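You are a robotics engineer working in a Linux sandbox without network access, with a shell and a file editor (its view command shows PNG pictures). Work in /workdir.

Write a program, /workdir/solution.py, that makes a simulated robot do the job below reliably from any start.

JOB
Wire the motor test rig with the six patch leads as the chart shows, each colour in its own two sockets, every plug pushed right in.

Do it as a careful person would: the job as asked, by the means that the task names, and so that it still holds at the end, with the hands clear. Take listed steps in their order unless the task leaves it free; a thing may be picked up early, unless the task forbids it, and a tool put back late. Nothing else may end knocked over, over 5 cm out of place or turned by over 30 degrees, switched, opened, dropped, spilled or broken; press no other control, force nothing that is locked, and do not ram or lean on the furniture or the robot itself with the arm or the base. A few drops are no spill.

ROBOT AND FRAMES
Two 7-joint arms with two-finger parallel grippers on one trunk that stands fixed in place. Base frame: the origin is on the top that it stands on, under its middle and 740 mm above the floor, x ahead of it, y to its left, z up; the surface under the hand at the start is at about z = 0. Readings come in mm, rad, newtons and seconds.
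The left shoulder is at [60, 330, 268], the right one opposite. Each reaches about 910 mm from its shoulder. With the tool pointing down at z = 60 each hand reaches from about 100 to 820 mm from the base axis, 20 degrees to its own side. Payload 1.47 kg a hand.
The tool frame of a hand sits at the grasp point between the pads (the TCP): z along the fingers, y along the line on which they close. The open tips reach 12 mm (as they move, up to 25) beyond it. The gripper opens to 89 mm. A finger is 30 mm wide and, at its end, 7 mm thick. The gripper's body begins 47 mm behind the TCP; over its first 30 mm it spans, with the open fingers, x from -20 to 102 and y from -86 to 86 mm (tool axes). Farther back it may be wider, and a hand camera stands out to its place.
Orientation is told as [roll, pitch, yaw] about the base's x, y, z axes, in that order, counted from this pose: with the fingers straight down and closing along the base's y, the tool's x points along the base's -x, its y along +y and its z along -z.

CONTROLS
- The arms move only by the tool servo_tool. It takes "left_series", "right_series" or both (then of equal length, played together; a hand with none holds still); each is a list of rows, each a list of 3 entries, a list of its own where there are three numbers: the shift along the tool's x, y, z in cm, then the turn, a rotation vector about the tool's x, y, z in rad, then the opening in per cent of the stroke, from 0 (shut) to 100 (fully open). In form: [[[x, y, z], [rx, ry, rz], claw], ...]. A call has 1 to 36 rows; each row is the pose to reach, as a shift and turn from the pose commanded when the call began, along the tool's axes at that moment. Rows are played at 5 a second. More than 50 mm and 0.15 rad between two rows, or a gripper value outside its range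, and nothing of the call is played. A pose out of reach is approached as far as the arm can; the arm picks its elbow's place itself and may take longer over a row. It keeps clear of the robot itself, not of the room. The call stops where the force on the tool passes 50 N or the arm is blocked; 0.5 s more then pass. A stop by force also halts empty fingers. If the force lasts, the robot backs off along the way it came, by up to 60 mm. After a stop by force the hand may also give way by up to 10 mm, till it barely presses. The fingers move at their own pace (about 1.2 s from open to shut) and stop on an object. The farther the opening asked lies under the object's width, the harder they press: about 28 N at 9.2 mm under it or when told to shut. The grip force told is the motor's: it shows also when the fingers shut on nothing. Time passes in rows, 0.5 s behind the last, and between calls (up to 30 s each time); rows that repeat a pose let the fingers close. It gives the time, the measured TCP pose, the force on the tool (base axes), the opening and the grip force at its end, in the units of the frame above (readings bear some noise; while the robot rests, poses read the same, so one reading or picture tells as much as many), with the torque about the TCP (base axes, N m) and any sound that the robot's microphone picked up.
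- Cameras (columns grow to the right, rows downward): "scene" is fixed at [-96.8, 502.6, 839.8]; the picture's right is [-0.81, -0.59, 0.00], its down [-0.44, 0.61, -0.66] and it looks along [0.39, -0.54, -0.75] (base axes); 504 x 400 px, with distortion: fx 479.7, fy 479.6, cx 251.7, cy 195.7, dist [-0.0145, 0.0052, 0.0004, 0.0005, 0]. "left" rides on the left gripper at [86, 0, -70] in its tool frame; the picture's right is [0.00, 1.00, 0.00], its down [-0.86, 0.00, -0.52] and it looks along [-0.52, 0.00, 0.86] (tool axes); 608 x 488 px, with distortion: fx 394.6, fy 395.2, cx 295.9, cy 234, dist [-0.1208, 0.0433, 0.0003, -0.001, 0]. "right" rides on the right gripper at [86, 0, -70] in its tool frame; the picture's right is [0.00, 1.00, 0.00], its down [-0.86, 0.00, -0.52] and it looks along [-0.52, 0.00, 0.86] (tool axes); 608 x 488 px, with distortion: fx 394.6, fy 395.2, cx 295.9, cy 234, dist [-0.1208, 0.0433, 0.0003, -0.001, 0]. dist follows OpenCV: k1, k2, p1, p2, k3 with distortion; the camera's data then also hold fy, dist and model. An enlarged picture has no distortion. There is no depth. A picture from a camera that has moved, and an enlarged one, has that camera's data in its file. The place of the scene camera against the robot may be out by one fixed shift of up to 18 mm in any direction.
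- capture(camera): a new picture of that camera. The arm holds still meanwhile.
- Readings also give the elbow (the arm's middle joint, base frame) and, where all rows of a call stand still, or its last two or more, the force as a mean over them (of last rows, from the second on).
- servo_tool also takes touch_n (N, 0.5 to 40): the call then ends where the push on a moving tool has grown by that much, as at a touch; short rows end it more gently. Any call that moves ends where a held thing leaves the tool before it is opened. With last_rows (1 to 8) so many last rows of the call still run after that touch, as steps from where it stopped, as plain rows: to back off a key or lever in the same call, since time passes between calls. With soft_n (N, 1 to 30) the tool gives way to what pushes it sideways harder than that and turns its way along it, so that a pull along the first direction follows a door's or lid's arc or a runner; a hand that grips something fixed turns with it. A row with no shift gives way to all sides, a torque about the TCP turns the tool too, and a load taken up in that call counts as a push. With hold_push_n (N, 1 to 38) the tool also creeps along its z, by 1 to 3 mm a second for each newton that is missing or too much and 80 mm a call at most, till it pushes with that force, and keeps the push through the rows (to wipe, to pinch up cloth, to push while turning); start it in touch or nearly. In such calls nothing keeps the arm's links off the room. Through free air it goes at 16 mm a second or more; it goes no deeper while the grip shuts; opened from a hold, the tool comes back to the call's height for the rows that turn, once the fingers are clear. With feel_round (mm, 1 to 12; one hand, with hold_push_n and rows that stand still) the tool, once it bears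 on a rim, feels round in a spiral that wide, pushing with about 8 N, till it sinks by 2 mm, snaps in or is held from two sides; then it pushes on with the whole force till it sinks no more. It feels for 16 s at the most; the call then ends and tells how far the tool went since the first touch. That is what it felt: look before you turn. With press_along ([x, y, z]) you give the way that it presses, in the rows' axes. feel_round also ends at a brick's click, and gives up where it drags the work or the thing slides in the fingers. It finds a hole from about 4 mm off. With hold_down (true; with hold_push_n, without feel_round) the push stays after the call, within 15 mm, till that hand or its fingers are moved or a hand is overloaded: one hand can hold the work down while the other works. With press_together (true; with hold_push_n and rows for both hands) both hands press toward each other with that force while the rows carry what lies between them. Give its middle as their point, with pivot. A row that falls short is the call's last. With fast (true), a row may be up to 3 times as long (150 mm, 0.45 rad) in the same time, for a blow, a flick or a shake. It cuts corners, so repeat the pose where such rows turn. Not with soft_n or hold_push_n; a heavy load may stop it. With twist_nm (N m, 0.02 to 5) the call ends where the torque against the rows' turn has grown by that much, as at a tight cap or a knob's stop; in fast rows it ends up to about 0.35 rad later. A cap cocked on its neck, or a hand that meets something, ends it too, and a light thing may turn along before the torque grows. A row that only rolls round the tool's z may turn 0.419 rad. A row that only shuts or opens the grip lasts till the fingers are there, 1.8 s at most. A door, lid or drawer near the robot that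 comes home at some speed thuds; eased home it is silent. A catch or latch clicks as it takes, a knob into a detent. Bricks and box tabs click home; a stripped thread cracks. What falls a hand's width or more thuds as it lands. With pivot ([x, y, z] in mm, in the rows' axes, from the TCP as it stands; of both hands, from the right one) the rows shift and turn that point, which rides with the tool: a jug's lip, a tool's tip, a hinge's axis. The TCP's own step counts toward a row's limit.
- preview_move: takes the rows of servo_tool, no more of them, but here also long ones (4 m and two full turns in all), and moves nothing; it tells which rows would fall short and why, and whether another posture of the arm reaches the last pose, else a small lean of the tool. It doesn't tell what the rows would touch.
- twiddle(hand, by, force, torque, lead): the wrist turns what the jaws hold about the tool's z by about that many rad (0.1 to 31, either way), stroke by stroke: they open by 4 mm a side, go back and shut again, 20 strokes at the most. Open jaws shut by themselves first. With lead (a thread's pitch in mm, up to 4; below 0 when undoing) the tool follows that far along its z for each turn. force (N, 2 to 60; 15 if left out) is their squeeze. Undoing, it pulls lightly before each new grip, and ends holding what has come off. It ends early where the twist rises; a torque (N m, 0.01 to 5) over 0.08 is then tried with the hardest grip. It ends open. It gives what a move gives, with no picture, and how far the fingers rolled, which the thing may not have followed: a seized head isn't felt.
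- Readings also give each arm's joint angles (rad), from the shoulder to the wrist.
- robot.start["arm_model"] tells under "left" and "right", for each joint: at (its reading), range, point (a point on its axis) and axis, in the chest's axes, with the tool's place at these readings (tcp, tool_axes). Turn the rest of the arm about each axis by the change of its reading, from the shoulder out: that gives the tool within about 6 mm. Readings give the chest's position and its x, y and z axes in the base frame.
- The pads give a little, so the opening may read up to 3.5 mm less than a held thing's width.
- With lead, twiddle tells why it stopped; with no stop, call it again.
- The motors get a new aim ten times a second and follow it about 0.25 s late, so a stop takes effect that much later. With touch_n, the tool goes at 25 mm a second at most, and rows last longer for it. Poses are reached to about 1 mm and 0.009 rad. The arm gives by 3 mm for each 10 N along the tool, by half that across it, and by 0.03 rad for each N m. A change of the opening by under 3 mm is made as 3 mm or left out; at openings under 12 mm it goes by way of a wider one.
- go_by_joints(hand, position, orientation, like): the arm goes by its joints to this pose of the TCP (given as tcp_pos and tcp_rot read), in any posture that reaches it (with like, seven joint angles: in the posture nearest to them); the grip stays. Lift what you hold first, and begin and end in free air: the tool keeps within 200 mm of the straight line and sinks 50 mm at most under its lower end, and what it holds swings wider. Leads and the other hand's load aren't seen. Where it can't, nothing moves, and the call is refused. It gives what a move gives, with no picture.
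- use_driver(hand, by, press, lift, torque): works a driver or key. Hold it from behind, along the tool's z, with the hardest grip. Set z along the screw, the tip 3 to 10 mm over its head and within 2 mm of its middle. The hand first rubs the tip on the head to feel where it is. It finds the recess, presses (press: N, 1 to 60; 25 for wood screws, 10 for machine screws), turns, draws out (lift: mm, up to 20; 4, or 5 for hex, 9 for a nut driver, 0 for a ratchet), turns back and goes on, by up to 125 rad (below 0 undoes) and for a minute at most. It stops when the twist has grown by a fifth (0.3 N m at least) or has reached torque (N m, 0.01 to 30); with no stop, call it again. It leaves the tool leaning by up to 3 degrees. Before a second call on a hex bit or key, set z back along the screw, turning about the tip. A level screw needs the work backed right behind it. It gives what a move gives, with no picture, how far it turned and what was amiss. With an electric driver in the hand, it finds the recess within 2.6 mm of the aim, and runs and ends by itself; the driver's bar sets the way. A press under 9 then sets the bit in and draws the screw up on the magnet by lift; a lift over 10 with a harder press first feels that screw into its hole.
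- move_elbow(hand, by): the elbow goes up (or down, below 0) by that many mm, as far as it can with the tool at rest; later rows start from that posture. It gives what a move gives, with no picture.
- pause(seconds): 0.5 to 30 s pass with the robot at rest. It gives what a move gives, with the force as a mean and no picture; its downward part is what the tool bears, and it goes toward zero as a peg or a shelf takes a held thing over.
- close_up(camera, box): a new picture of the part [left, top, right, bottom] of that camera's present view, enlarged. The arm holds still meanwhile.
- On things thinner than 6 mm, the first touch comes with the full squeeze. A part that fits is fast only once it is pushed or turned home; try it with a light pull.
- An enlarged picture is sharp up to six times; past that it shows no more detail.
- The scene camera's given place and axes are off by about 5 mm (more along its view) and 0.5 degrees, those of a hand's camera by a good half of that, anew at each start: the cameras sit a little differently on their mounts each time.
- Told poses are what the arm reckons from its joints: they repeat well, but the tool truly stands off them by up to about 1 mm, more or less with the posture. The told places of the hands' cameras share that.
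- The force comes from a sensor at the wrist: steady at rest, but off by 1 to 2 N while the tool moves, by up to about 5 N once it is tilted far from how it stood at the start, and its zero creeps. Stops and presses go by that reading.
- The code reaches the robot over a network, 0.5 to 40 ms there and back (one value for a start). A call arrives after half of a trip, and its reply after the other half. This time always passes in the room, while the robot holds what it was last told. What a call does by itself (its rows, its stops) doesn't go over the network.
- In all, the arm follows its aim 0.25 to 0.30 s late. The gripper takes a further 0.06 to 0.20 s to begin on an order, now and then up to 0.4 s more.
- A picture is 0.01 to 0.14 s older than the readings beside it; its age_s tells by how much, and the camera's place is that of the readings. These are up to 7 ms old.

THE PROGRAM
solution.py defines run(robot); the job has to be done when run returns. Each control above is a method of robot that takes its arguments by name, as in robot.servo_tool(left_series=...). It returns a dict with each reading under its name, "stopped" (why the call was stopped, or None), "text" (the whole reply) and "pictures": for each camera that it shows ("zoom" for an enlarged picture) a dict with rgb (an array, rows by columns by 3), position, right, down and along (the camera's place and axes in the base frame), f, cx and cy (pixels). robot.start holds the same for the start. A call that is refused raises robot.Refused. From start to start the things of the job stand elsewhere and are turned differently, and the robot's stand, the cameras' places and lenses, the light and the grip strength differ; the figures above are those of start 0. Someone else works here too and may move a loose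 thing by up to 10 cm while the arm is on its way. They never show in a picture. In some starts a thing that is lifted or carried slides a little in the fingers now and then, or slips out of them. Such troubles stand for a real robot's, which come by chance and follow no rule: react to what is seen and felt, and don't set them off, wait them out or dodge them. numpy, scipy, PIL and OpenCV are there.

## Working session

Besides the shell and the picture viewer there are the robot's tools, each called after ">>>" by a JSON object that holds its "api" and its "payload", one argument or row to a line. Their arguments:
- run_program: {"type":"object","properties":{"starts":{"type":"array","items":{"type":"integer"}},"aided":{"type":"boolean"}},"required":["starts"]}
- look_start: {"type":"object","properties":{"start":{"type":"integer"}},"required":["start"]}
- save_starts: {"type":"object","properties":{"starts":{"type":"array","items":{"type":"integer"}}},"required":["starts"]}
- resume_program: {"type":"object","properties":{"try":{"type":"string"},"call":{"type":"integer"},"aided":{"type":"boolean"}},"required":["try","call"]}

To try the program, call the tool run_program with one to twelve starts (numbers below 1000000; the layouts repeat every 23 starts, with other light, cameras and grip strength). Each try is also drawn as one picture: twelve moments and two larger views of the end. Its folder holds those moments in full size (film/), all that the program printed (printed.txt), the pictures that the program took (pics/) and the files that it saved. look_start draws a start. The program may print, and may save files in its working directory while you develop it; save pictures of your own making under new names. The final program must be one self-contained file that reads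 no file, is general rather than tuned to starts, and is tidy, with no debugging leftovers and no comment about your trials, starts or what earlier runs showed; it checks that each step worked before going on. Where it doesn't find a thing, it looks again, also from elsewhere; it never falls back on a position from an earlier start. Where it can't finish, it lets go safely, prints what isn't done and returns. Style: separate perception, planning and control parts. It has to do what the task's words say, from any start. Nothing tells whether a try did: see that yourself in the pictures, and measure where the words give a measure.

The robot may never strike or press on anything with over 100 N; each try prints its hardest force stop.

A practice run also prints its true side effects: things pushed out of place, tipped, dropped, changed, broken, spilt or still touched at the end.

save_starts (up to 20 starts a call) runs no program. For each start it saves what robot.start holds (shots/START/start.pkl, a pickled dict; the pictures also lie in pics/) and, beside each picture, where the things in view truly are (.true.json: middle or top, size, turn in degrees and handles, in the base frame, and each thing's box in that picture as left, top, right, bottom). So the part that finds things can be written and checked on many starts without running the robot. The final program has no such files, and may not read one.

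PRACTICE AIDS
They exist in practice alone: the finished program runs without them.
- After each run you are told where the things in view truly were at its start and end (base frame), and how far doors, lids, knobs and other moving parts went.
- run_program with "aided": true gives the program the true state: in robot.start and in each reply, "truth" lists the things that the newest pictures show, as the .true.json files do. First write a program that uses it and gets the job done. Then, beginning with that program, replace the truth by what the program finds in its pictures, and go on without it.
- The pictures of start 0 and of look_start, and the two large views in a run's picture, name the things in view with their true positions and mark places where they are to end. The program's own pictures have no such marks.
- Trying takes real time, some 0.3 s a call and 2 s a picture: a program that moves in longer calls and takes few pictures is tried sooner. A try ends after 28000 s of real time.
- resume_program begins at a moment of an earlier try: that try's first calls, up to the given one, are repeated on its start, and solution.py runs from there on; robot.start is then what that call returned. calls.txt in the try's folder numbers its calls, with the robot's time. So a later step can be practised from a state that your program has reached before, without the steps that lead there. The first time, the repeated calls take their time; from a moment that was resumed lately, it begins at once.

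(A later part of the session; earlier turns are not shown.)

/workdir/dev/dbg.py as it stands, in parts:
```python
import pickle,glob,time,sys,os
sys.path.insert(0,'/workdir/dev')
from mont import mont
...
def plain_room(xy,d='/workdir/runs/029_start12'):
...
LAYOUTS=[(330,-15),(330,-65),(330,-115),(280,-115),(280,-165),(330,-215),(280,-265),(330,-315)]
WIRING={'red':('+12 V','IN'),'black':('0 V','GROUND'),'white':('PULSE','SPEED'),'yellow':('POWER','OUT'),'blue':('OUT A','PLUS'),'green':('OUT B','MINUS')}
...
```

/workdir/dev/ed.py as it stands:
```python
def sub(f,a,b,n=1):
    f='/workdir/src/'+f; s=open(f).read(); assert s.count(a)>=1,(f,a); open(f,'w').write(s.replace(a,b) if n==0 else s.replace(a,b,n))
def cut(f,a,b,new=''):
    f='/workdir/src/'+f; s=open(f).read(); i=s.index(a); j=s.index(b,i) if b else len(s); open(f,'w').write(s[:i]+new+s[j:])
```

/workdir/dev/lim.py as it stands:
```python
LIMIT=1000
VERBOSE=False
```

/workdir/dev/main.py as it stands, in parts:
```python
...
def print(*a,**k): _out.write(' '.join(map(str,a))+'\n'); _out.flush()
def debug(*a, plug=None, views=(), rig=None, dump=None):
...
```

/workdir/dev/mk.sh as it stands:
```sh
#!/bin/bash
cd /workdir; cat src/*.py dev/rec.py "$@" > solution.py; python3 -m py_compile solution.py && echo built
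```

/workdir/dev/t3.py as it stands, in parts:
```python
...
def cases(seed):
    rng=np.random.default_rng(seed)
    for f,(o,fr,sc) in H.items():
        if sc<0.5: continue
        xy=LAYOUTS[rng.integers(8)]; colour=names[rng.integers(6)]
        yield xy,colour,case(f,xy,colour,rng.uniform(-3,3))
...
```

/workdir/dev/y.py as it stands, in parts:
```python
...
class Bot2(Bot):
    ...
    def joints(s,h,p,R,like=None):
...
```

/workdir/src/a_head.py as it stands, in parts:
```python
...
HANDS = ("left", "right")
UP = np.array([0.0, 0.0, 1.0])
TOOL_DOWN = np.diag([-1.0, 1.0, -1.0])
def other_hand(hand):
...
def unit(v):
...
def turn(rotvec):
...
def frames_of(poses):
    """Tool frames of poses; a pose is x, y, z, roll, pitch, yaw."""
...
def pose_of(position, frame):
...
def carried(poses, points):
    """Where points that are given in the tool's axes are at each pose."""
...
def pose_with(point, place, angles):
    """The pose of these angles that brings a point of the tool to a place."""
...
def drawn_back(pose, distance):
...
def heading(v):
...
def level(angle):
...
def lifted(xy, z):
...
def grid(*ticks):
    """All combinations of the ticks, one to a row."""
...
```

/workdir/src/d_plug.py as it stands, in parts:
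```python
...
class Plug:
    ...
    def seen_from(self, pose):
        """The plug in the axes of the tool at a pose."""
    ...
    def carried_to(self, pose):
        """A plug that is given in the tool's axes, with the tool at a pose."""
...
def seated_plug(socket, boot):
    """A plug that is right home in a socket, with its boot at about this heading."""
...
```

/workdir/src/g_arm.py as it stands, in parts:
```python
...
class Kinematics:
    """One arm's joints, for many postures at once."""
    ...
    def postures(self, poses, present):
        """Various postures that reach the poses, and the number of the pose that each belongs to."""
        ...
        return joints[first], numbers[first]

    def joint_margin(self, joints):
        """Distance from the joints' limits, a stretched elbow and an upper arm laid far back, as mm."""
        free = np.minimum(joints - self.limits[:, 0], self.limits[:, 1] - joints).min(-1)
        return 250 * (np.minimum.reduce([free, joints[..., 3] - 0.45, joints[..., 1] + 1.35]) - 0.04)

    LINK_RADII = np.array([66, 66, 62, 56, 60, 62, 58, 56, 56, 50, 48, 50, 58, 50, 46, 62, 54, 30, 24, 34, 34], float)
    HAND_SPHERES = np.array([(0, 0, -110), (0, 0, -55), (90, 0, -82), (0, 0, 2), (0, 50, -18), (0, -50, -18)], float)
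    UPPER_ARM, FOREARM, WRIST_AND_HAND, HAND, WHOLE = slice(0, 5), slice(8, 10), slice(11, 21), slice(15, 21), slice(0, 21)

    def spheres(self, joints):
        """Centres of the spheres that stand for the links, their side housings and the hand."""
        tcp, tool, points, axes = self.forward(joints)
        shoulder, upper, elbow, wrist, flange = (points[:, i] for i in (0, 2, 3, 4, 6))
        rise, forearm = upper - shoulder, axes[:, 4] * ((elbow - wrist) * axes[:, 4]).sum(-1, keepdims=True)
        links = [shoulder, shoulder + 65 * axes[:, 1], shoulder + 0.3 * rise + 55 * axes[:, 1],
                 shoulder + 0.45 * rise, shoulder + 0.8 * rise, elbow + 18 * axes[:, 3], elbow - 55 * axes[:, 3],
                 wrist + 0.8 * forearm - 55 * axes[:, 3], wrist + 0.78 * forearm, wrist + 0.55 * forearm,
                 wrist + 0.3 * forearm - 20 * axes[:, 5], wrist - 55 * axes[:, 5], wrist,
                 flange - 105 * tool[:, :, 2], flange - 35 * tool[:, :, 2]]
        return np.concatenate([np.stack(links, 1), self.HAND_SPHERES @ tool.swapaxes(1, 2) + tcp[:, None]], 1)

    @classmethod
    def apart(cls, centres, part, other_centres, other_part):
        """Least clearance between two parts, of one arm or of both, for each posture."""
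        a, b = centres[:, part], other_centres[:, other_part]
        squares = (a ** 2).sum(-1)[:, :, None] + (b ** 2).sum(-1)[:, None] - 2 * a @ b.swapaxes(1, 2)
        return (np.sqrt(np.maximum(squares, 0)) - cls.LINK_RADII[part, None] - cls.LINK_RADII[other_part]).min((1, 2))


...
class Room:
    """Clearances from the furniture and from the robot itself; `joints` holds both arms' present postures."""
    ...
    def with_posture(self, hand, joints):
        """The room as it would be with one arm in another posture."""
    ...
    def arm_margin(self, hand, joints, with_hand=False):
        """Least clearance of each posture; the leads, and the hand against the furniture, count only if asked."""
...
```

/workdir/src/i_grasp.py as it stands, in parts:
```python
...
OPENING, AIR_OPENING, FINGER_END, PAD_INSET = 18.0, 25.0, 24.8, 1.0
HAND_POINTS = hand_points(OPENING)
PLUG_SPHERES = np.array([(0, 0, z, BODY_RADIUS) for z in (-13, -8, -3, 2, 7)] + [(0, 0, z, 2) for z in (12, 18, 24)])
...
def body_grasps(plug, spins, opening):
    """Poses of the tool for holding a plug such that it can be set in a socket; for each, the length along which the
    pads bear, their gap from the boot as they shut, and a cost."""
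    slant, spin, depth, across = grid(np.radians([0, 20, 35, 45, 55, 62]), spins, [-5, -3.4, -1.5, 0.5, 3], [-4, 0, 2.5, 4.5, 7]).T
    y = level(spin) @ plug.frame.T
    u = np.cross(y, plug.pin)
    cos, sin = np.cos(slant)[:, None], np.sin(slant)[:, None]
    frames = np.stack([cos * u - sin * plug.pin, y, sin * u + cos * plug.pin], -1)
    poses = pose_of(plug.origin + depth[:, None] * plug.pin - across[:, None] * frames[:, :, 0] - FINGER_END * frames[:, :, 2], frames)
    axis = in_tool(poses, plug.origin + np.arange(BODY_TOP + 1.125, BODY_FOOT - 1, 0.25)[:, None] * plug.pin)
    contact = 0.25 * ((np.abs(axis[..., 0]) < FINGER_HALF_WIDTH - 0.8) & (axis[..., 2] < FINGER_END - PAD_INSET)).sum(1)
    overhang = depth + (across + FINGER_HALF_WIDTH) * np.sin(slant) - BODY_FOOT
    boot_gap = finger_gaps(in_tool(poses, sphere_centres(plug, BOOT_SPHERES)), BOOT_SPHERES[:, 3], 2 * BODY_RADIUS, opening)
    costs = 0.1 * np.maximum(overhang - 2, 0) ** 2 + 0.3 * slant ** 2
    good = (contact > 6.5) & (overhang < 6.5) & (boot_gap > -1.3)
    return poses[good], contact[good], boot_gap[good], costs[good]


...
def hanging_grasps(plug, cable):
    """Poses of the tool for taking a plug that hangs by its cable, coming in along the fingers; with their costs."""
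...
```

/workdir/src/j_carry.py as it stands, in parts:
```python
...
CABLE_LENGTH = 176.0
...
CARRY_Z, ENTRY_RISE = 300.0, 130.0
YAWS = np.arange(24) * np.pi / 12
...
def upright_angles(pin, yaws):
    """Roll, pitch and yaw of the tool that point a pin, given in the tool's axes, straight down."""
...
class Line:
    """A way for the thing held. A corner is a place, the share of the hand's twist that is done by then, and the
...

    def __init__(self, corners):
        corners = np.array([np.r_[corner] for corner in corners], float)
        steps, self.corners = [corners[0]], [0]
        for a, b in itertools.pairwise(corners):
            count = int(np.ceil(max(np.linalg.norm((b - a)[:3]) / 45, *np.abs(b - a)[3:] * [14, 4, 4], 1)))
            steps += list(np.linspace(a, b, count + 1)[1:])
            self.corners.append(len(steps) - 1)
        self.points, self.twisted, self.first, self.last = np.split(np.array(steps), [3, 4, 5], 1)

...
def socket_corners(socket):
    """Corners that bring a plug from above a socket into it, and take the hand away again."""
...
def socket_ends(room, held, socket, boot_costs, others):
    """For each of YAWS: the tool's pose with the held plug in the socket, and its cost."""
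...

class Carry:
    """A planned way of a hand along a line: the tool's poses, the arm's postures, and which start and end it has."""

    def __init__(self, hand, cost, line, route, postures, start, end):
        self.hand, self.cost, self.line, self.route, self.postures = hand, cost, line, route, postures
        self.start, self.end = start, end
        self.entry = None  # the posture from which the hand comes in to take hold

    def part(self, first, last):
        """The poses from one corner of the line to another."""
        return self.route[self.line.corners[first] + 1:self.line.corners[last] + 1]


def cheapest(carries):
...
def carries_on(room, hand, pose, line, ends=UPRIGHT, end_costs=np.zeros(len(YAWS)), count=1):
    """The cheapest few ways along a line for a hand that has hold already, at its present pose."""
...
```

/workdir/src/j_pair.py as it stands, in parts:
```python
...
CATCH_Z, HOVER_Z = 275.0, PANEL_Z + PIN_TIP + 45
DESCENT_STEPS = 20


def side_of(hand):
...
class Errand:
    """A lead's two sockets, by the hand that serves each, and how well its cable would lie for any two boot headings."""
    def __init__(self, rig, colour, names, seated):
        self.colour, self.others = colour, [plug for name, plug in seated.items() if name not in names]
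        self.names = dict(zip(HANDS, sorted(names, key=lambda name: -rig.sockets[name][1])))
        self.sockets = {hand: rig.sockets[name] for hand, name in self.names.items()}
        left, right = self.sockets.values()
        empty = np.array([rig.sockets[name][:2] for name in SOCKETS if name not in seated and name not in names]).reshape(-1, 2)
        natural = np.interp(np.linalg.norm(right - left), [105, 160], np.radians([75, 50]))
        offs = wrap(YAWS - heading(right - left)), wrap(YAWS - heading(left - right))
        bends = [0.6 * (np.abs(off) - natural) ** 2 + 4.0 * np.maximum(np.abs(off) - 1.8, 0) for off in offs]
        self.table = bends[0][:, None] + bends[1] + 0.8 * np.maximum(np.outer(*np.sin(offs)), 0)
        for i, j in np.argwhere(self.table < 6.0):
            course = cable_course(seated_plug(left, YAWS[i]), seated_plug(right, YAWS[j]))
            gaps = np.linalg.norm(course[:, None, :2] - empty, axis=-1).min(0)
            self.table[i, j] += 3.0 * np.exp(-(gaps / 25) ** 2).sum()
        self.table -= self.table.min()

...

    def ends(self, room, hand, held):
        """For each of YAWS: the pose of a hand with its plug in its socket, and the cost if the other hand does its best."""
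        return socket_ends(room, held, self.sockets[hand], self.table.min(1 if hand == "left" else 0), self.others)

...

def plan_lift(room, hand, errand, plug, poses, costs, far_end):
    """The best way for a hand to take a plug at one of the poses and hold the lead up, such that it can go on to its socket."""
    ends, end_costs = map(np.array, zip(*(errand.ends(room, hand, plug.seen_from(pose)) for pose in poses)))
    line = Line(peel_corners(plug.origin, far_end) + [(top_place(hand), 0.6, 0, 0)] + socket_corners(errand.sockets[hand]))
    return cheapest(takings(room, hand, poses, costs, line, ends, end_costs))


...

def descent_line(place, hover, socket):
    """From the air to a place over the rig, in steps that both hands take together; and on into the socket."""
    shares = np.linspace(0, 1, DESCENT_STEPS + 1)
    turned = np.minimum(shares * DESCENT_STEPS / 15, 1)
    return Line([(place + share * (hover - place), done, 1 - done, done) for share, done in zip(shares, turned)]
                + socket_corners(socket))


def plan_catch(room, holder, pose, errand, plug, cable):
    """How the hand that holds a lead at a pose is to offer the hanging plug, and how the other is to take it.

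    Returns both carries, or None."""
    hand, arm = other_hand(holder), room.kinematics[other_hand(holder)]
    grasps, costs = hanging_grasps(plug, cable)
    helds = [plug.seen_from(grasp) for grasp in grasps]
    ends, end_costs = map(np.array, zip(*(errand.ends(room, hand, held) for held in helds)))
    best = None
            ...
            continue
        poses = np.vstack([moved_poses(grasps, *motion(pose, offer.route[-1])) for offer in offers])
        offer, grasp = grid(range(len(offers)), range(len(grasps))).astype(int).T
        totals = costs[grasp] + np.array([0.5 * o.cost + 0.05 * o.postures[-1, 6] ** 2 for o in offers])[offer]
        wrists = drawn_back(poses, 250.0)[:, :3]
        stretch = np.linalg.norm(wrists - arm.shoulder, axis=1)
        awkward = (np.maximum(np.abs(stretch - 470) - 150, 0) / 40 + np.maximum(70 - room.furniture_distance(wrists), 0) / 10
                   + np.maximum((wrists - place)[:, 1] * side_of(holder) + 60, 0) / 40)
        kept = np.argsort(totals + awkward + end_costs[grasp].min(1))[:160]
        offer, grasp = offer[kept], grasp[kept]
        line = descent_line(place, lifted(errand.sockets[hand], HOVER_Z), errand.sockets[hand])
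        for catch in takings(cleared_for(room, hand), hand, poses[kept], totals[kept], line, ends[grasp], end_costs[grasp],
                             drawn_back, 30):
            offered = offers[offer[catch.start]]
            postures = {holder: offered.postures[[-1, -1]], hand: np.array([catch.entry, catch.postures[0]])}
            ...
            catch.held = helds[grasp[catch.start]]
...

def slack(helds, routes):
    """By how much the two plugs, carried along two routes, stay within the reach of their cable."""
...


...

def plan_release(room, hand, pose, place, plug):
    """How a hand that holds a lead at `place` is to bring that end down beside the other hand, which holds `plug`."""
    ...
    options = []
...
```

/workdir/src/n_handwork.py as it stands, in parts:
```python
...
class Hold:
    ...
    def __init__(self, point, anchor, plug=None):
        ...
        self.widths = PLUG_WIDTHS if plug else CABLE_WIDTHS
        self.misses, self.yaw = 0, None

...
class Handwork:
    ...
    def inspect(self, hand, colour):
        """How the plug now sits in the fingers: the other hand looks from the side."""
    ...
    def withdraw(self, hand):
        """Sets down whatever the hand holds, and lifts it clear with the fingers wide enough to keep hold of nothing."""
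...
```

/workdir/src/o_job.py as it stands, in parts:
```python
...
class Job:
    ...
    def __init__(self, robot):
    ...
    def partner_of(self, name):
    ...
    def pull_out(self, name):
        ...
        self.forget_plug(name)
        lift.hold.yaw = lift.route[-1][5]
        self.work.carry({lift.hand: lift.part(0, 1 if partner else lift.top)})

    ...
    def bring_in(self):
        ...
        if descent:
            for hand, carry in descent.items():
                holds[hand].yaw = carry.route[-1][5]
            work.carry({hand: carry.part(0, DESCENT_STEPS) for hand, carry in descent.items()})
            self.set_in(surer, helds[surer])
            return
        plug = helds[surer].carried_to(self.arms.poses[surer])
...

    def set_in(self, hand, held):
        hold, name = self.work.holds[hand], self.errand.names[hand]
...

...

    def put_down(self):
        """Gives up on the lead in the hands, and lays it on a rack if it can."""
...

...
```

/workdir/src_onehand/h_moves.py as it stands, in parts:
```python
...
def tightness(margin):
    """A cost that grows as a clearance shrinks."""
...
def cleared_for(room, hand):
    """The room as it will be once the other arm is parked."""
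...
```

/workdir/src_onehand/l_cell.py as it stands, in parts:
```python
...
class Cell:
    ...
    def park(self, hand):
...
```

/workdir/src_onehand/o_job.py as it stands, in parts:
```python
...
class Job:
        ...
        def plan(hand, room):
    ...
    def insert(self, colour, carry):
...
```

```bash
cd /workdir/dev; cat > /tmp/e.py <<'E'
import sys; sys.path.insert(0,'/workdir/dev')
from ed import *
sub('g_arm.py','''    HAND_SPHERES = np.array([(0, 0, -110), (0, 0, -55), (90, 0, -82), (0, 0, 2), (0, 50, -18), (0, -50, -18)], float)
    UPPER_ARM, FOREARM, WRIST_AND_HAND, HAND, WHOLE = slice(0, 5), slice(8, 10), slice(11, 21), slice(15, 21), slice(0, 21)
''','''    TOOL_SPHERES = np.array([(0, 0, -255), (0, 0, -185), (0, 0, -110), (0, 0, -55), (90, 0, -82), (0, 0, 2),
                             (0, 50, -18), (0, -50, -18)], float)
    UPPER_ARM, FOREARM, WHOLE = slice(0, 5), slice(8, 10), slice(0, 21)
    WRIST_AND_HAND, TOOL, HAND = slice(11, 21), slice(13, 21), slice(15, 21)
''')
sub('g_arm.py','shoulder, upper, elbow, wrist, flange = (points[:, i] for i in (0, 2, 3, 4, 6))','shoulder, upper, elbow, wrist = (points[:, i] for i in (0, 2, 3, 4))')
sub('g_arm.py''' if 0 else 'g_arm.py','''wrist - 55 * axes[:, 5], wrist,
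                 flange - 105 * tool[:, :, 2], flange - 35 * tool[:, :, 2]]
        return np.concatenate([np.stack(links, 1), self.HAND_SPHERES @''','''wrist - 55 * axes[:, 5], wrist]
        return np.concatenate([np.stack(links, 1), self.TOOL_SPHERES @''')
sub('g_arm.py','''    @classmethod
    def apart(cls, centres, part, other_centres, other_part):
        """Least clearance between two parts, of one arm or of both, for each posture."""
        a, b = centres[:, part], other_centres[:, other_part]
''','''    @classmethod
    def apart(cls, a, part, b, other_part):
        """Least clearance between two parts, of one arm or of both, for each posture. The spheres of the arm
        nearer to its shoulder than a part may be left out."""
        a, b = a[:, part.start - cls.WHOLE.stop:][:, :part.stop - part.start], b[:, other_part]
''')
cut('j_pair.py','''    def ends(self, room, hand, held):''','''def plan_lift(''','''    def ends(self, room, hand, held, partner=None):
        """For each of YAWS: the pose of a hand with its plug in its socket, and the cost. That goes by the partner
        plug, or as if the other hand did its best."""
        table = self.table if hand == "left" else self.table.T
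        if partner is None:
            return socket_ends(room, held, self.sockets[hand], table.min(1), self.others)
        costs = table[:, int(round(heading(partner.boot) / YAWS[1])) % len(YAWS)]
        return socket_ends(room, held, self.sockets[hand], costs - costs.min(), self.others)


''')
cut('j_pair.py','''def descent_line(''','''def plan_catch(''','''def descent_line(place, socket):
    """From the air to a place over a socket, in steps that both hands take together; and on into the socket."""
    places = place + SUNK[:, None] * (lifted(socket, HOVER_Z) - place)
    return Line(list(zip(places, TURNED, 1 - TURNED, TURNED)) + socket_corners(socket))


def waiting_line(descent, place, goal):
    """The way of the other hand meanwhile: round the first plug to one side of it, and down along with it."""
    places = descent.points[:len(ASIDE)]
    before, after, share = place - places[0], goal - places[-1], ASIDE[:, None]
    offsets = (unit((1 - share) * unit(before) + share * unit(after) + share * (1 - share) * UP)
               * ((1 - share) * np.linalg.norm(before) + share * np.linalg.norm(after)))
    return Line(list(zip(places + offsets, ASIDE, 1 - ASIDE, ASIDE)))


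''')
sub('j_pair.py','''DESCENT_STEPS = 20
''','''STEPS = np.arange(31)
ASIDE, SUNK, TURNED = (np.interp(STEPS, span, [0, 1]) for span in ([0, 15], [10, 30], [13, 28]))
''')
sub('j_pair.py','''        kept = np.argsort(totals + awkward + end_costs[grasp].min(1))[:160]
''','''        holding = room.kinematics[holder].spheres(np.array([o.postures[-1] for o in offers]))[offer]
        apart = arm.apart(carried(poses, arm.TOOL_SPHERES), arm.TOOL, holding, arm.WHOLE) - 15
        kept = np.argsort(totals + awkward + 0.5 * tightness(apart) + end_costs[grasp].min(1))[:160]
''')
sub('j_pair.py','line = descent_line(place, lifted(errand.sockets[hand], HOVER_Z), errand.sockets[hand])','line = descent_line(place, errand.sockets[hand])')
cut('j_pair.py','''def slack(helds''','''def plan_release(''','''def cable_root(plug):
    """About the last point of the cable that keeps to the boot's way."""
    return plug.boot_end + 10 * plug.boot


def plan_finish(room, hand, pose, held, errand, partner):
    """The way of the second plug from where it has waited: over its partner, to a place for a look, into its socket."""
    socket, place = errand.sockets[hand], held.carried_to(pose).origin
    showing = lifted(partner.origin + 105 * unit(socket - partner.origin), HOVER_Z - 10)
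    over = partner.origin + 125 * unit(unit(place - partner.origin) + unit(showing - partner.origin) + 0.5 * UP)
    line = Line([(place, 0, 1, 0), (over, 0.5, 0.5, 0.5), (showing, 1, 0, 1)] + socket_corners(socket))
    return cheapest(carries_on(cleared_for(room, hand), hand, pose, line, *errand.ends(room, hand, held, partner)))


def plan_descent(room, poses, helds, errand, first):
    """A carry for each hand, or None: the `first` from the air to its socket, the other to where it waits meanwhile."""
    second, socket = other_hand(first), errand.sockets[first]
    roots = {hand: cable_root(held)[None] for hand, held in helds.items()}
    line = descent_line(helds[first].carried_to(poses[first]).origin, socket)
    ins = carries_on(cleared_for(room, first), first, poses[first], line, *errand.ends(room, first, helds[first]), 16)
    waiting, onward = np.minimum(np.arange(len(line.points)), STEPS[-1]), heading(errand.sockets[second] - socket)
    spheres = [room.kinematics[first].spheres(carry.postures) for carry in ins]
    pairs = []
    for bearing in side_of(second) * np.pi / 2 + np.radians([0, 35, -35, 70, -70, 105, -105]):
        way = level(bearing)
        leans, yaws = grid([0.0, 0.45, 0.9], YAWS[::2]).T
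        frames = turn(leans[:, None] * np.cross(UP, way)) @ turn(yaws[:, None] * UP) @ TOOL_DOWN
        costs = 0.3 * leans + 0.7 * (1 + frames @ helds[second].boot @ unit(way + 0.5 * UP)) - 0.3 * np.cos(bearing - onward)
        aside = waiting_line(line, carried(poses[second], roots[second])[0], socket + 110 * way + 92 * UP)
        for wait in carries_on(cleared_for(room, second), second, poses[second], aside, pose_of(0 * frames[:, 0], frames), costs, 24):
            beside = room.kinematics[second].spheres(wait.postures)[waiting]
            for carry, centres in zip(ins, spheres):
                gap = Kinematics.apart(centres, Kinematics.WHOLE, beside, Kinematics.WHOLE)
                spans = carried(carry.route, roots[first]) - carried(wait.route[waiting], roots[second])
                spans = np.linalg.norm(spans[:line.corners[-2], 0], axis=1)
                strain = max(spans.max() - max(spans[0], CABLE_LENGTH - 28) - 2, 0)
                pairs.append((carry.cost + wait.cost + 0.5 * tightness(gap.min() - 10) + (strain / 3) ** 2, carry, wait))
    best, least, tried = None, 30.0, []
    for cost, carry, wait in sorted(pairs, key=lambda pair: pair[0]):
        if cost < least - 1.0 and len(tried) < 24 and tried.count(wait) < 2:
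            tried.append(wait)
            finish = plan_finish(room.with_posture(second, wait.postures[-1]), second, wait.route[-1], helds[second],
                                 errand, helds[first].carried_to(carry.route[line.corners[-2]]))
            if finish and cost + finish.cost < least:
                best, least = {first: carry, second: wait}, cost + finish.cost
    debug("descent", round(least, 1), len(ins), len(tried))
    return best


''')
E
python3 /tmp/e.py; grep -n "apart(" ../src/*.py
```

```text
../src/g_arm.py:119:    def apart(cls, a, part, b, other_part):
../src/g_arm.py:186:            arm.apart(centres, arm.WRIST_AND_HAND, centres, arm.UPPER_ARM), arm.apart(centres, arm.HAND, centres, arm.FOREARM),
../src/g_arm.py:187:            arm.apart(centres, arm.WHOLE, self.kinematics[other].spheres(self.joints[other][None]), arm.WHOLE) - 15])
../src/g_arm.py:189:    def arms_apart(self, postures):
../src/g_arm.py:192:        return Kinematics.apart(left, Kinematics.WHOLE, right, Kinematics.WHOLE) - 15
../src/j_pair.py:134:        apart = arm.apart(carried(poses, arm.TOOL_SPHERES), arm.TOOL, holding, arm.WHOLE) - 15
../src/j_pair.py:142:            catch.cost += 0.5 * tightness(room.arms_apart(postures).min())
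../src/j_pair.py:181:                gap = Kinematics.apart(centres, Kinematics.WHOLE, beside, Kinematics.WHOLE)
```

```bash
cd /workdir/dev; cat > /tmp/e.py <<'E'
import sys; sys.path.insert(0,'/workdir/dev')
from ed import *
sub('g_arm.py','''slice(8, 10), slice(0, 21)
    WRIST_AND_HAND, TOOL, HAND = slice(11, 21), slice(13, 21), slice(15, 21)
''','''slice(8, 10), slice(None)
    WRIST_AND_HAND, TOOL, HAND = slice(-10, None), slice(-8, None), slice(-6, None)
''')
sub('g_arm.py','''    def apart(cls, a, part, b, other_part):
        """Least clearance between two parts, of one arm or of both, for each posture. The spheres of the arm
        nearer to its shoulder than a part may be left out."""
        a, b = a[:, part.start - cls.WHOLE.stop:][:, :part.stop - part.start], b[:, other_part]
''','''    def apart(cls, centres, part, other_centres, other_part):
        """Least clearance between two parts, of one arm or of both, for each posture."""
        a, b = centres[:, part], other_centres[:, other_part]
''')
sub('j_carry.py','def __init__(self, corners):','def __init__(self, corners, spacing=45.0):')
sub('j_carry.py','(b - a)[:3]) / 45,','(b - a)[:3]) / spacing,')
sub('j_pair.py','Line(list(zip(places, TURNED, 1 - TURNED, TURNED)) + socket_corners(socket))','Line(list(zip(places, TURNED, 1 - TURNED, TURNED)) + socket_corners(socket), 70.0)')
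sub('j_pair.py','Line(list(zip(places + offsets, ASIDE, 1 - ASIDE, ASIDE)))','Line(list(zip(places + offsets, ASIDE, 1 - ASIDE, ASIDE)), np.inf)')
sub('n_handwork.py','self.misses, self.yaw = 0, None','self.misses = 0')
sub('o_job.py','''        lift.hold.yaw = lift.route[-1][5]
''','')
sub('o_job.py','''            for hand, carry in descent.items():
                holds[hand].yaw = carry.route[-1][5]
            work.carry({hand: carry.part(0, DESCENT_STEPS) for hand, carry in descent.items()})
            self.set_in(surer, helds[surer])
''','''            work.carry({hand: carry.part(0, STEPS[-1]) for hand, carry in descent.items()})
            self.set_in(surer, helds[surer], descent[surer].route[-1][5])
''')
cut('o_job.py','''    def set_in(self, hand, held):''','''    def put_down(''','''    def set_in(self, hand, held, yaw):
        name, socket = self.errand.names[hand], self.errand.sockets[hand]
        self.work.holds[hand].misses += 1
        self.work.set_in(hand, held, socket, yaw)
        boot = frames_of(np.r_[0, 0, 0, upright_angles(held.pin, yaw)]) @ held.boot
        self.plugs[name], self.presses[name] = seated_plug(socket, heading(boot)), 0
        debug("IN", self.errand.colour, name)

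    def set_second_in(self, hand):
        """Shows the plug to the other hand, whose plug is in its socket, and sets it in."""
        hold, partner = self.work.holds[hand], self.plugs[self.partner_of(self.errand.names[hand])]
        self.cell.park(other_hand(hand))
        finish = hold.misses < 3 and plan_finish(self.cell.room, hand, self.arms.poses[hand], hold.plug, self.errand, partner)
        if not finish:
            self.work.withdraw(hand)
            return
        self.work.carry({hand: finish.part(0, 2)})
        held, angles = self.work.inspect(hand, self.errand.colour), finish.route[-1][3:]
        self.work.carry({hand: pose_with(held.tip, self.errand.sockets[hand] + 30 * UP, angles)[None]})
        self.set_in(hand, held, angles[2])

''')
E
python3 /tmp/e.py; cat > t.py <<'E'
from t3 import *
import dbg
dbg.debug=lambda *a,**k: print(*a,end=' ')
for xy,colour,(room,holder,pose,er,plug,cable,held) in cases(int(sys.argv[1])):
    t=time.time(); plan=plan_catch(room,holder,pose,er,plug,cable); t1=time.time()
    print('\n',xy,colour,'tilt %.0f'%np.degrees(plug.tilt),'catch',plan and (float(round(plan[1].cost,1)),round(np.degrees(np.arccos(np.clip(plan[1].held.pin[2],-1,1))))),'%.0fs'%(t1-t),end=' ')
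    if not plan: continue
    of,ca=plan; room.joints[holder]=of.postures[-1]; room.joints[ca.hand]=ca.postures[0]
    d=plan_descent(room,{holder:of.route[-1],ca.hand:ca.route[0]},{holder:held,ca.hand:ca.held},er,ca.hand)
    print(d and [float(round(c.cost,1)) for c in d.values()],'%.0fs'%(time.time()-t1),end='')
E
(timeout 500 python3 t.py 0 > /tmp/t0.txt 2>&1 &) ; timeout 500 python3 t.py 1 > /tmp/t1.txt 2>&1; sleep 8; cat /tmp/t0.txt /tmp/t1.txt
```

```text
 (280, -265) yellow tilt 124 catch (1.1, 45) 4s descent 5.4 8 24 [0.6, 0.4] 4s
 (330, -115) red tilt 71 catch (0.5, 0) 2s descent 1.7 10 1 [0.2, 0.7] 3s
 (330, -65) blue tilt 22 catch (2.1, 35) 2s descent 2.2 9 12 [0.1, 0.5] 3s
 (280, -165) yellow tilt 146 catch (2.8, 62) 4s descent 3.8 5 24 [1.2, 0.5] 4s
 (330, -215) yellow tilt 44 catch (1.1, 0) 2s descent 1.2 16 1 [0.1, 0.6] 3s
 (330, -115) blue tilt 123 catch (0.8, 35) 5s descent 4.9 8 24 [0.2, 0.5] 4s
 (280, -115) green tilt 86 catch (1.8, 0) 4s descent 4.4 4 12 [1.5, 0.8] 2s
 (280, -265) blue tilt 84 catch None 15s 
 (330, -15) green tilt 38 catch None 7s 
 (330, -15) black tilt 121 catch (0.6, 35) 1s descent 1.2 16 1 [0.2, 0.1] 3s
 (280, -115) red tilt 133 catch (1.7, 55) 2s descent 3.2 12 1 [0.5, 0.4] 2s
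 (280, -115) yellow tilt 124 catch (0.7, 45) 3s descent 4.1 12 22 [1.4, 0.4] 4s
 (330, -15) red tilt 71 catch (0.5, 0) 2s descent 1.8 16 1 [0.2, 0.7] 3s
 (330, -65) black tilt 22 catch (2.5, 20) 2s descent 1.6 15 1 [0.1, -0.0] 3s
 (330, -115) blue tilt 146 catch (3.2, 62) 4s descent 3.3 4 24 [1.4, 0.3] 4s
 (330, -215) yellow tilt 44 catch (1.2, 0) 2s descent 1.2 16 1 [0.1, 0.6] 3s
 (280, -265) blue tilt 123 catch (4.1, 45) 14s descent 6.0 1 9 [3.3, 0.8] 2s
 (280, -265) black tilt 86 catch (0.6, 20) 2s descent 4.5 9 5 [0.9, 0.6] 2s
 (330, -15) black tilt 84 catch (0.5, 20) 2s descent 2.5 16 1 [0.2, 1.8] 3s
 (330, -315) red tilt 38 catch None 9s 
 (330, -315) black tilt 121 catch (1.1, 45) 1s descent 3.2 11 1 [2.6, 0.4] 2s
 (330, -15) blue tilt 133 catch (1.0, 45) 2s descent 4.4 9 1 [2.0, 0.7] 2s
```

```bash
cd /workdir/dev; cat > t4.py <<'E'
from t3 import *
import dbg
_t=dbg.takings
def tk(room,hand,poses,costs,*a):
    j,n=room.kinematics[hand].postures(poses,room.joints[hand])
    r=_t(room,hand,poses,costs,*a); print('  takings',len(poses),costs[[0,-1]],np.isfinite(a[2].min(1)).sum(),'ik',len(set(n)),'ok',len(set(n[room.arm_margin(hand,j)>0])),'found',len(r),'z',frames_of(poses[:3])[:,:,2].round(1).tolist()); return r
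dbg.takings=tk
for xy,colour,(room,holder,pose,er,plug,cable,held) in cases(0):
    if round(np.degrees(plug.tilt)) not in (38,84): continue
    print(xy,colour,plug.origin,plug.pin,plug.boot,pose)
    g,c=hanging_grasps(plug,cable)
    for p,k in list(zip(g,c))[:12]:
        h=plug.seen_from(p); print('   ',round(k,1),frames_of(p)[:,2],round(np.degrees(np.arccos(np.clip(h.pin[2],-1,1)))),h.boot,er.ends(room,other_hand(holder),h)[1].min())
    plan=plan_catch(room,holder,pose,er,plug,cable)
E
python3 t4.py
```

```text
(280, -265) blue [329.64 -68.64 270.68] [ 0.43  0.9  -0.1 ] [0.02 0.1  0.99] [349.94 -20.16 464.33   0.     0.    -1.95]
    0.0 [ 0.39  0.81 -0.44] 20 [-0.94  0.   -0.34] 0.05205991169186779
    0.0 [ 0.43  0.9  -0.1 ] 0 [-1.  0. -0.] 0.0
    0.0 [ 0.43  0.9  -0.1 ] 0 [ 1. -0. -0.] 0.0
    0.1 [ 0.34  0.68 -0.65] 35 [-0.82  0.   -0.57] 0.06877481481324675
    0.4 [ 0.23  0.43 -0.87] 55 [-0.57  0.   -0.82] 0.4094917841437285
    0.8 [0.41 0.88 0.25] 20 [0.94 0.   0.34] 0.004241897794344296
    1.8 [0.25 0.95 0.2 ] 20 [0.81 0.5  0.3 ] 1.0755285551056204e-16
    1.9 [0.56 0.8  0.2 ] 20 [ 0.81 -0.5   0.3 ] 0.0
    2.3 [0.14 0.99 0.07] 20 [0.47 0.87 0.17] 0.0
    2.3 [ 0.43  0.9  -0.1 ] 0 [-0.87 -0.5   0.  ] 2.1163626406917047e-16
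    2.3 [ 0.43  0.9  -0.1 ] 0 [-0.87  0.5  -0.  ] 0.0
    2.4 [0.67 0.74 0.08] 20 [ 0.47 -0.87  0.17] 0.0
  takings 160 [0.14 3.29] 160 ik 160 ok 149 found 0 z [[0.9, -0.3, -0.1], [0.9, -0.3, -0.1], [0.8, -0.3, -0.4]]
  takings 160 [0.13 3.47] 160 ik 159 ok 149 found 0 z [[0.8, -0.3, -0.4], [0.7, -0.3, -0.7], [0.7, -0.5, -0.4]]
  takings 160 [0.14 1.97] 160 ik 160 ok 138 found 0 z [[0.9, -0.3, -0.1], [0.9, -0.3, -0.1], [0.8, -0.3, -0.4]]
  takings 160 [0.13 3.5 ] 160 ik 160 ok 139 found 0 z [[0.9, -0.3, -0.1], [0.9, -0.3, -0.1], [0.8, -0.3, -0.4]]
  takings 160 [0.13 3.31] 160 ik 159 ok 155 found 0 z [[0.9, -0.3, -0.1], [0.9, -0.3, -0.1], [0.8, -0.3, -0.4]]
(330, -15) green [345.21  38.35 278.61] [-0.14  0.59 -0.79] [0.45 0.75 0.48] [354.45 -18.87 467.2    0.     0.     0.25]
    0.0 [-0.14  0.59 -0.79] 0 [ 1.  0. -0.] 5.204170427930421e-17
    0.0 [ 0.02  0.82 -0.58] 20 [0.94 0.   0.34] 0.018600609054243784
    0.1 [ 0.14  0.92 -0.37] 35 [0.82 0.   0.57] 0.0687748148132446
    0.1 [-0.14  0.59 -0.79] 0 [-1. -0. -0.] 5.204170427930421e-17
    0.3 [ 0.26  0.86 -0.44] 35 [ 0.79 -0.26  0.55] 0.10634488236241448
    0.4 [ 0.46  0.88 -0.15] 55 [ 0.55 -0.26  0.79] 0.276293006995081
    0.6 [0.08 1.   0.01] 55 [0.55 0.26 0.79] 0.2762930069950817
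    0.9 [-0.15  0.94 -0.3 ] 35 [0.71 0.5  0.5 ] 0.03917896259122764
    1.3 [ 0.69  0.61 -0.39] 55 [ 0.41 -0.71  0.58] 0.23082873651104216
    1.5 [-0.33  0.94  0.04] 55 [0.41 0.71 0.58] 0.23082873651104344
    1.8 [ 0.19  0.67 -0.72] 20 [ 0.66 -0.71  0.24] 0.0
    2.2 [-0.32  0.77 -0.55] 20 [0.47 0.87 0.17] 0.0
  takings 160 [0.59 1.  ] 160 ik 157 ok 152 found 30 z [[0.1, -1.0, -0.2], [-0.2, -1.0, -0.2], [1.0, -0.2, -0.2]]
  takings 160 [0.59 0.25] 160 ik 157 ok 153 found 30 z [[0.1, -1.0, -0.2], [-0.2, -1.0, -0.2], [1.0, -0.2, -0.2]]
  takings 160 [0.52 0.96] 160 ik 158 ok 151 found 30 z [[0.9, -0.4, -0.2], [0.9, -0.3, 0.0], [-0.2, -1.0, -0.2]]
  takings 160 [0.53 0.95] 160 ik 154 ok 143 found 30 z [[0.9, -0.4, -0.2], [0.1, -1.0, -0.2], [0.9, -0.3, 0.0]]
  takings 160 [0.53 1.27] 160 ik 153 ok 148 found 30 z [[0.9, -0.4, -0.2], [0.3, -0.9, -0.2], [0.1, -1.0, -0.2]]
```

```bash
cd /workdir/dev; cat > t4.py <<'E'
from dbg import *
for xy in LAYOUTS[3:]:
    room=plain_room(xy); print(xy)
    for colour in ('yellow','blue','green'):
        er=Errand(room.rig,colour,WIRING[colour],{}); out=[]
        for hand in HANDS:
            row=[]
            for s in (0,20,35,45,55,62):
                s=np.radians(s); pin=np.array([-np.sin(s),0,np.cos(s)]); boot=np.array([0,1.,0]); held=Plug(np.array([2.,0,24.8])+2*pin,np.c_[boot,np.cross(pin,boot),pin])
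                ends,c=socket_ends(room,held,er.sockets[hand],np.zeros(24),[])
                r=cleared_for(room,hand); j,n=r.kinematics[hand].postures(ends,r.joints[hand]); m=r.arm_margin(hand,j) if len(j) else np.zeros(0)
                ok=(m>5)&np.isfinite(c[n]); row.append('%d/%d'%(len(set(n[ok])),m[ok].max() if ok.any() else m.max(initial=-99)))
            out.append(er.names[hand]+' '+' '.join(row))
        print('  ',colour,' | '.join(out))
E
python3 t4.py
```

```text
(280, -115)
   yellow POWER 24/135 24/145 21/136 20/113 16/88 12/71 | OUT 24/93 24/131 24/136 20/113 9/86 9/65
   blue OUT A 24/70 19/89 17/97 14/110 13/86 11/65 | PLUS 0/-99 10/40 14/68 15/77 13/86 12/65
   green OUT B 24/30 16/55 16/62 15/74 14/86 9/65 | MINUS 24/10 14/82 16/92 16/95 8/86 9/65
(280, -165)
   yellow POWER 24/94 23/113 19/122 18/113 17/88 10/69 | OUT 24/79 24/121 20/123 16/113 8/86 8/65
   blue OUT A 24/37 15/62 13/67 12/80 12/86 10/65 | PLUS 0/-99 10/35 14/59 15/77 13/83 11/66
   green OUT B 0/-7 10/21 13/29 12/40 13/62 11/65 | MINUS 23/10 14/81 16/99 16/87 8/86 9/68
(330, -215)
   yellow POWER 24/97 24/118 17/124 13/113 13/88 11/71 | OUT 24/105 24/139 24/136 21/113 10/86 8/65
   blue OUT A 24/57 11/84 10/91 9/102 10/86 9/66 | PLUS 7/6 14/75 16/105 16/105 14/93 13/77
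   green OUT B 24/13 12/41 9/46 10/59 10/80 10/65 | MINUS 24/50 18/119 17/108 17/109 9/93 9/76
(280, -265)
   yellow POWER 24/31 16/54 13/61 13/75 12/87 11/71 | OUT 24/61 20/113 18/103 15/104 6/86 6/65
   blue OUT A 0/-4 7/41 7/47 8/58 9/70 8/65 | PLUS 0/-99 11/53 14/80 15/98 14/93 12/89
   green OUT B 0/-33 1/5 2/8 6/16 6/36 6/45 | MINUS 24/24 15/96 16/117 16/122 8/93 9/87
(330, -315)
   yellow POWER 24/60 13/83 10/91 9/102 10/88 9/71 | OUT 24/102 24/131 24/123 21/113 9/86 7/65
   blue OUT A 0/-99 6/72 6/101 5/108 6/86 6/65 | PLUS 24/36 17/103 17/144 17/123 14/113 13/95
   green OUT B 0/-35 5/41 5/62 6/70 6/82 7/65 | MINUS 24/75 24/132 18/139 18/123 9/108 10/90
```

```bash
cd /workdir/dev; cat > t4.py <<'E'
from t3 import *
import dbg
_a=Room.arms_apart
def aa(s,p):
    l,r=(s.kinematics[h].spheres(p[h]) for h in HANDS); d=np.linalg.norm(l[:,:,None]-r[:,None],axis=-1)-Kinematics.LINK_RADII[:,None]-Kinematics.LINK_RADII
    print([int(x) for x in np.unravel_index(d.argmin(),d.shape)],int(d.min()),end='; '); return _a(s,p)
Room.arms_apart=aa
for xy,colour,(room,holder,pose,er,plug,cable,held) in cases(0):
    if round(np.degrees(plug.tilt)) not in (38,): continue
    print(room.joints[holder],pose)
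    plan=plan_catch(room,holder,pose,er,plug,cable)
E
python3 t4.py | cut -c1-900
```

```text
[ 0.85 -0.06 -0.03  1.41 -0.    1.79 -2.58] [354.45 -18.87 467.2    0.     0.     0.25]
[0, 17, 20] -19; [0, 17, 20] -19; [0, 17, 20] -19; [0, 17, 20] -19; [0, 17, 20] -19; [0, 17, 20] -19; [0, 17, 20] -19; [0, 17, 20] -19; [0, 17, 20] -19; [0, 17, 20] -19; [0, 17, 20] -19; [0, 17, 20] -19; [0, 17, 20] -19; [0, 17, 20] -19; [0, 17, 20] -19; [0, 17, 20] -19; [0, 17, 20] -19; [0, 17, 20] -19; [0, 17, 20] -19; [0, 17, 20] -19; [0, 17, 20] -19; [0, 17, 20] -19; [0, 17, 20] -19; [0, 17, 20] -19; [0, 17, 20] -19; [0, 17, 20] -19; [0, 17, 20] -19; [0, 17, 20] -19; [0, 17, 20] -19; [0, 17, 20] -19; [0, 17, 20] -19; [0, 17, 20] -19; [0, 17, 20] -19; [0, 17, 20] -19; [0, 17, 20] -19; [0, 17, 20] -19; [0, 17, 20] -19; [0, 17, 20] -19; [0, 17, 20] -19; [0, 17, 20] -19; [0, 17, 20] -19; [0, 17, 20] -19; [0, 17, 20] -19; [0, 17, 20] -19; [0, 17, 20] -19; [0, 17, 20] -19; [0, 17, 20] -19; [0, 17, 20] -19; [0, 17, 20] -19; [0, 17, 20] -19; [0, 17, 20] -19; [0, 17, 20] -19; [0, 17, 20] -19;
```

```bash
cd /workdir/dev; cat > /tmp/e.py <<'E'
import sys; sys.path.insert(0,'/workdir/dev')
from ed import *
sub('j_pair.py','''        apart = arm.apart(carried(poses, arm.TOOL_SPHERES), arm.TOOL, holding, arm.WHOLE) - 15
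''','''        apart = np.min([arm.apart(carried(drawn_back(poses, back), arm.TOOL_SPHERES), arm.TOOL, holding, arm.WHOLE)
                        for back in np.linspace(0, ENTRY_RISE, 3)], 0) - 15
''')
sub('j_pair.py','''        table = self.table if hand == "left" else self.table.T
        if partner is None:
            return socket_ends(room, held, self.sockets[hand], table.min(1), self.others)
        costs = table[:, int(round(heading(partner.boot) / YAWS[1])) % len(YAWS)]
        return socket_ends(room, held, self.sockets[hand], costs - costs.min(), self.others)
''','''        table = self.table if hand == "left" else self.table.T
        boots = table.min(1) if partner is None else table[:, int(round(heading(partner.boot) / YAWS[1])) % len(YAWS)]
        ends, costs = socket_ends(room, held, self.sockets[hand], boots - boots.min(), self.others)
        if hand not in self.reaches:
            self.reaches[hand] = socket_reach(cleared_for(room, hand), hand, self.sockets[hand])
        return ends, costs + self.reaches[hand][np.abs(SLANTS - ends[0, 4]).argmin()]
''')
sub('j_pair.py','''        left, right = self.sockets.values()
''','''        self.reaches = {}
        left, right = self.sockets.values()
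''')
sub('j_carry.py','''class Carry:''','''def socket_reach(room, hand, socket):
    """For each of SLANTS and YAWS: the cost of the arm's reaching a socket with the tool turned so."""
    poses = pose_with(FINGER_END * UP, socket + 12 * UP, grid([0], SLANTS, YAWS))
    joints, numbers = room.kinematics[hand].postures(poses, room.joints[hand])
    costs = np.full(len(poses), np.inf)
    if len(joints):
        np.minimum.at(costs, numbers, 0.25 * tightness(room.arm_margin(hand, joints) - 5))
    return costs.reshape(len(SLANTS), -1)


class Carry:''')
sub('i_grasp.py','grid(np.radians([0, 20, 35, 45, 55, 62]), spins,','grid(SLANTS, spins,')
sub('i_grasp.py','HAND_POINTS = hand_points','SLANTS = np.radians([0, 20, 35, 45, 55, 62])\nHAND_POINTS = hand_points')
E
python3 /tmp/e.py; sed -i 's/xy=LAYOUTS\[rng.integers(8)\]/xy=LAYOUTS[rng.integers(8) if seed<10 else 6+rng.integers(2)]/' t3.py
(timeout 500 python3 t.py 0 > /tmp/t0.txt 2>&1 &) ; timeout 500 python3 t.py 11 > /tmp/t1.txt 2>&1; sleep 8; cat /tmp/t0.txt /tmp/t1.txt
```

```text
 (280, -265) yellow tilt 124 catch (1.1, 45) 2s descent 5.4 8 24 [0.6, 0.4] 3s
 (330, -115) red tilt 71 catch (0.5, 0) 2s descent 1.7 10 1 [0.2, 0.7] 3s
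 (330, -65) blue tilt 22 catch (2.1, 35) 2s descent 2.5 9 3 [0.1, 0.2] 2s
 (280, -165) yellow tilt 146 catch (2.8, 62) 5s descent 3.8 5 24 [1.2, 0.5] 4s
 (330, -215) yellow tilt 44 catch (1.0, 20) 2s descent 1.3 16 3 [0.3, 0.6] 3s
 (330, -115) blue tilt 123 catch (0.8, 35) 2s descent 5.1 8 24 [0.2, 0.5] 4s
 (280, -115) green tilt 86 catch (2.2, 35) 5s descent 5.4 7 21 [1.5, 0.3] 3s
 (280, -265) blue tilt 84 catch (3.5, 20) 18s descent 5.0 1 14 [2.1, 0.4] 3s
 (330, -15) green tilt 38 catch (1.2, 55) 2s descent 2.2 9 6 [0.4, 0.6] 3s
 (330, -15) black tilt 121 catch (0.6, 35) 2s descent 1.2 16 1 [0.2, 0.1] 3s
 (280, -115) red tilt 133 catch (1.7, 55) 2s descent 3.2 12 1 [0.5, 0.4] 3s
 (280, -265) red tilt 124 catch (1.0, 35) 2s descent 2.1 7 1 [0.2, 0.5] 2s
 (330, -315) yellow tilt 71 catch (0.4, 0) 2s descent 1.3 15 1 [0.1, 0.8] 2s
 (280, -265) red tilt 22 catch (2.5, 35) 2s descent 2.6 4 1 [0.5, 0.6] 2s
 (330, -315) red tilt 146 catch (2.2, 62) 3s descent 3.7 8 1 [0.8, 0.6] 3s
 (330, -315) green tilt 44 catch (1.5, 35) 5s descent 2.2 3 1 [0.8, 0.7] 2s
 (330, -315) white tilt 123 catch (3.1, 35) 2s descent 7.1 10 1 [2.4, 1.4] 2s
 (280, -265) yellow tilt 86 catch (1.4, 35) 5s descent 3.2 7 8 [0.8, 0.6] 3s
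 (330, -315) red tilt 84 catch (0.5, 0) 2s descent 1.6 4 1 [0.0, 0.4] 2s
 (280, -265) blue tilt 38 catch (2.2, 45) 3s descent 2.7 4 1 [0.6, 0.7] 2s
 (330, -315) blue tilt 121 catch (5.1, 62) 19s descent 0.6 5 1 [0.5, 0.1] 2s
 (330, -315) green tilt 133 catch (2.8, 55) 2s descent 4.4 2 17 [2.7, 0.4] 3s
```

```bash
cd /workdir; cat > dev/show.py <<'E'
import sys,re,os
d='/workdir/runs/'+sys.argv[1]; f=d+'/dbg.txt' if os.path.exists(d+'/dbg.txt') else d+'/printed.txt'
lo=int(sys.argv[2]) if len(sys.argv)>2 else 0; hi=int(sys.argv[3]) if len(sys.argv)>3 else 10**9
n=t=0;out=''
for l in open(f):
    l=l.rstrip(); m=re.match(r'\[(\d+) (\d+)s\] (.*)',l)
    if m: n=int(m[1]); t=m[2]; l=m[3]
    if not lo<=n<=hi or re.match(r' *push|drift|\.|swing|$',l): continue
    l=re.sub(r'(?<![\d.])(-?\d{2,})\.\d*',r'\1',l); l=re.sub(r'\[ +','[',re.sub(' +',' ',l)).replace(' ]',']').replace(' score ',' s').replace(' tilt ',' t').replace(' boot ',' b').replace(' at ',' ')
    k=l.split()[0]
    if k in('inspect','nearer','hanging'): l=re.sub(r'(\d\.\d)\d',r'\1',re.sub(r'(d\d+) \[.*?\]',r'\1',l)[:-5])+l[-5:]
    if k in('lift','catch'): l=re.sub(r'(\.\d)\d',r'\1',re.sub(r'\[.*?\]','',l,count=1))
    if k=='grasps': l='g'+(re.findall(r'[\d.]+',l.split(']')[0])+['-'])[0]
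    if k=='depth': l='dep '+l.split()[1]
    if k=='shut': l='sh '+l.split()[1]
    if k=='search': l=re.sub(r'\((-?\d+),(-?\d+),-?\d+\)0',r'\1,\2 ',l).replace("'",'')
    out+=(f'\n{n}/{t}s ' if k in('search','hanging','standing','measure','calib','Setback:','END','Traceback') else '; ')+l[:260]
print(out)
E
printf 'LIMIT=600\nVERBOSE=False\n' > dev/lim.py; dev/mk.sh dev/main.py dev/lim.py
```

```text
built
```

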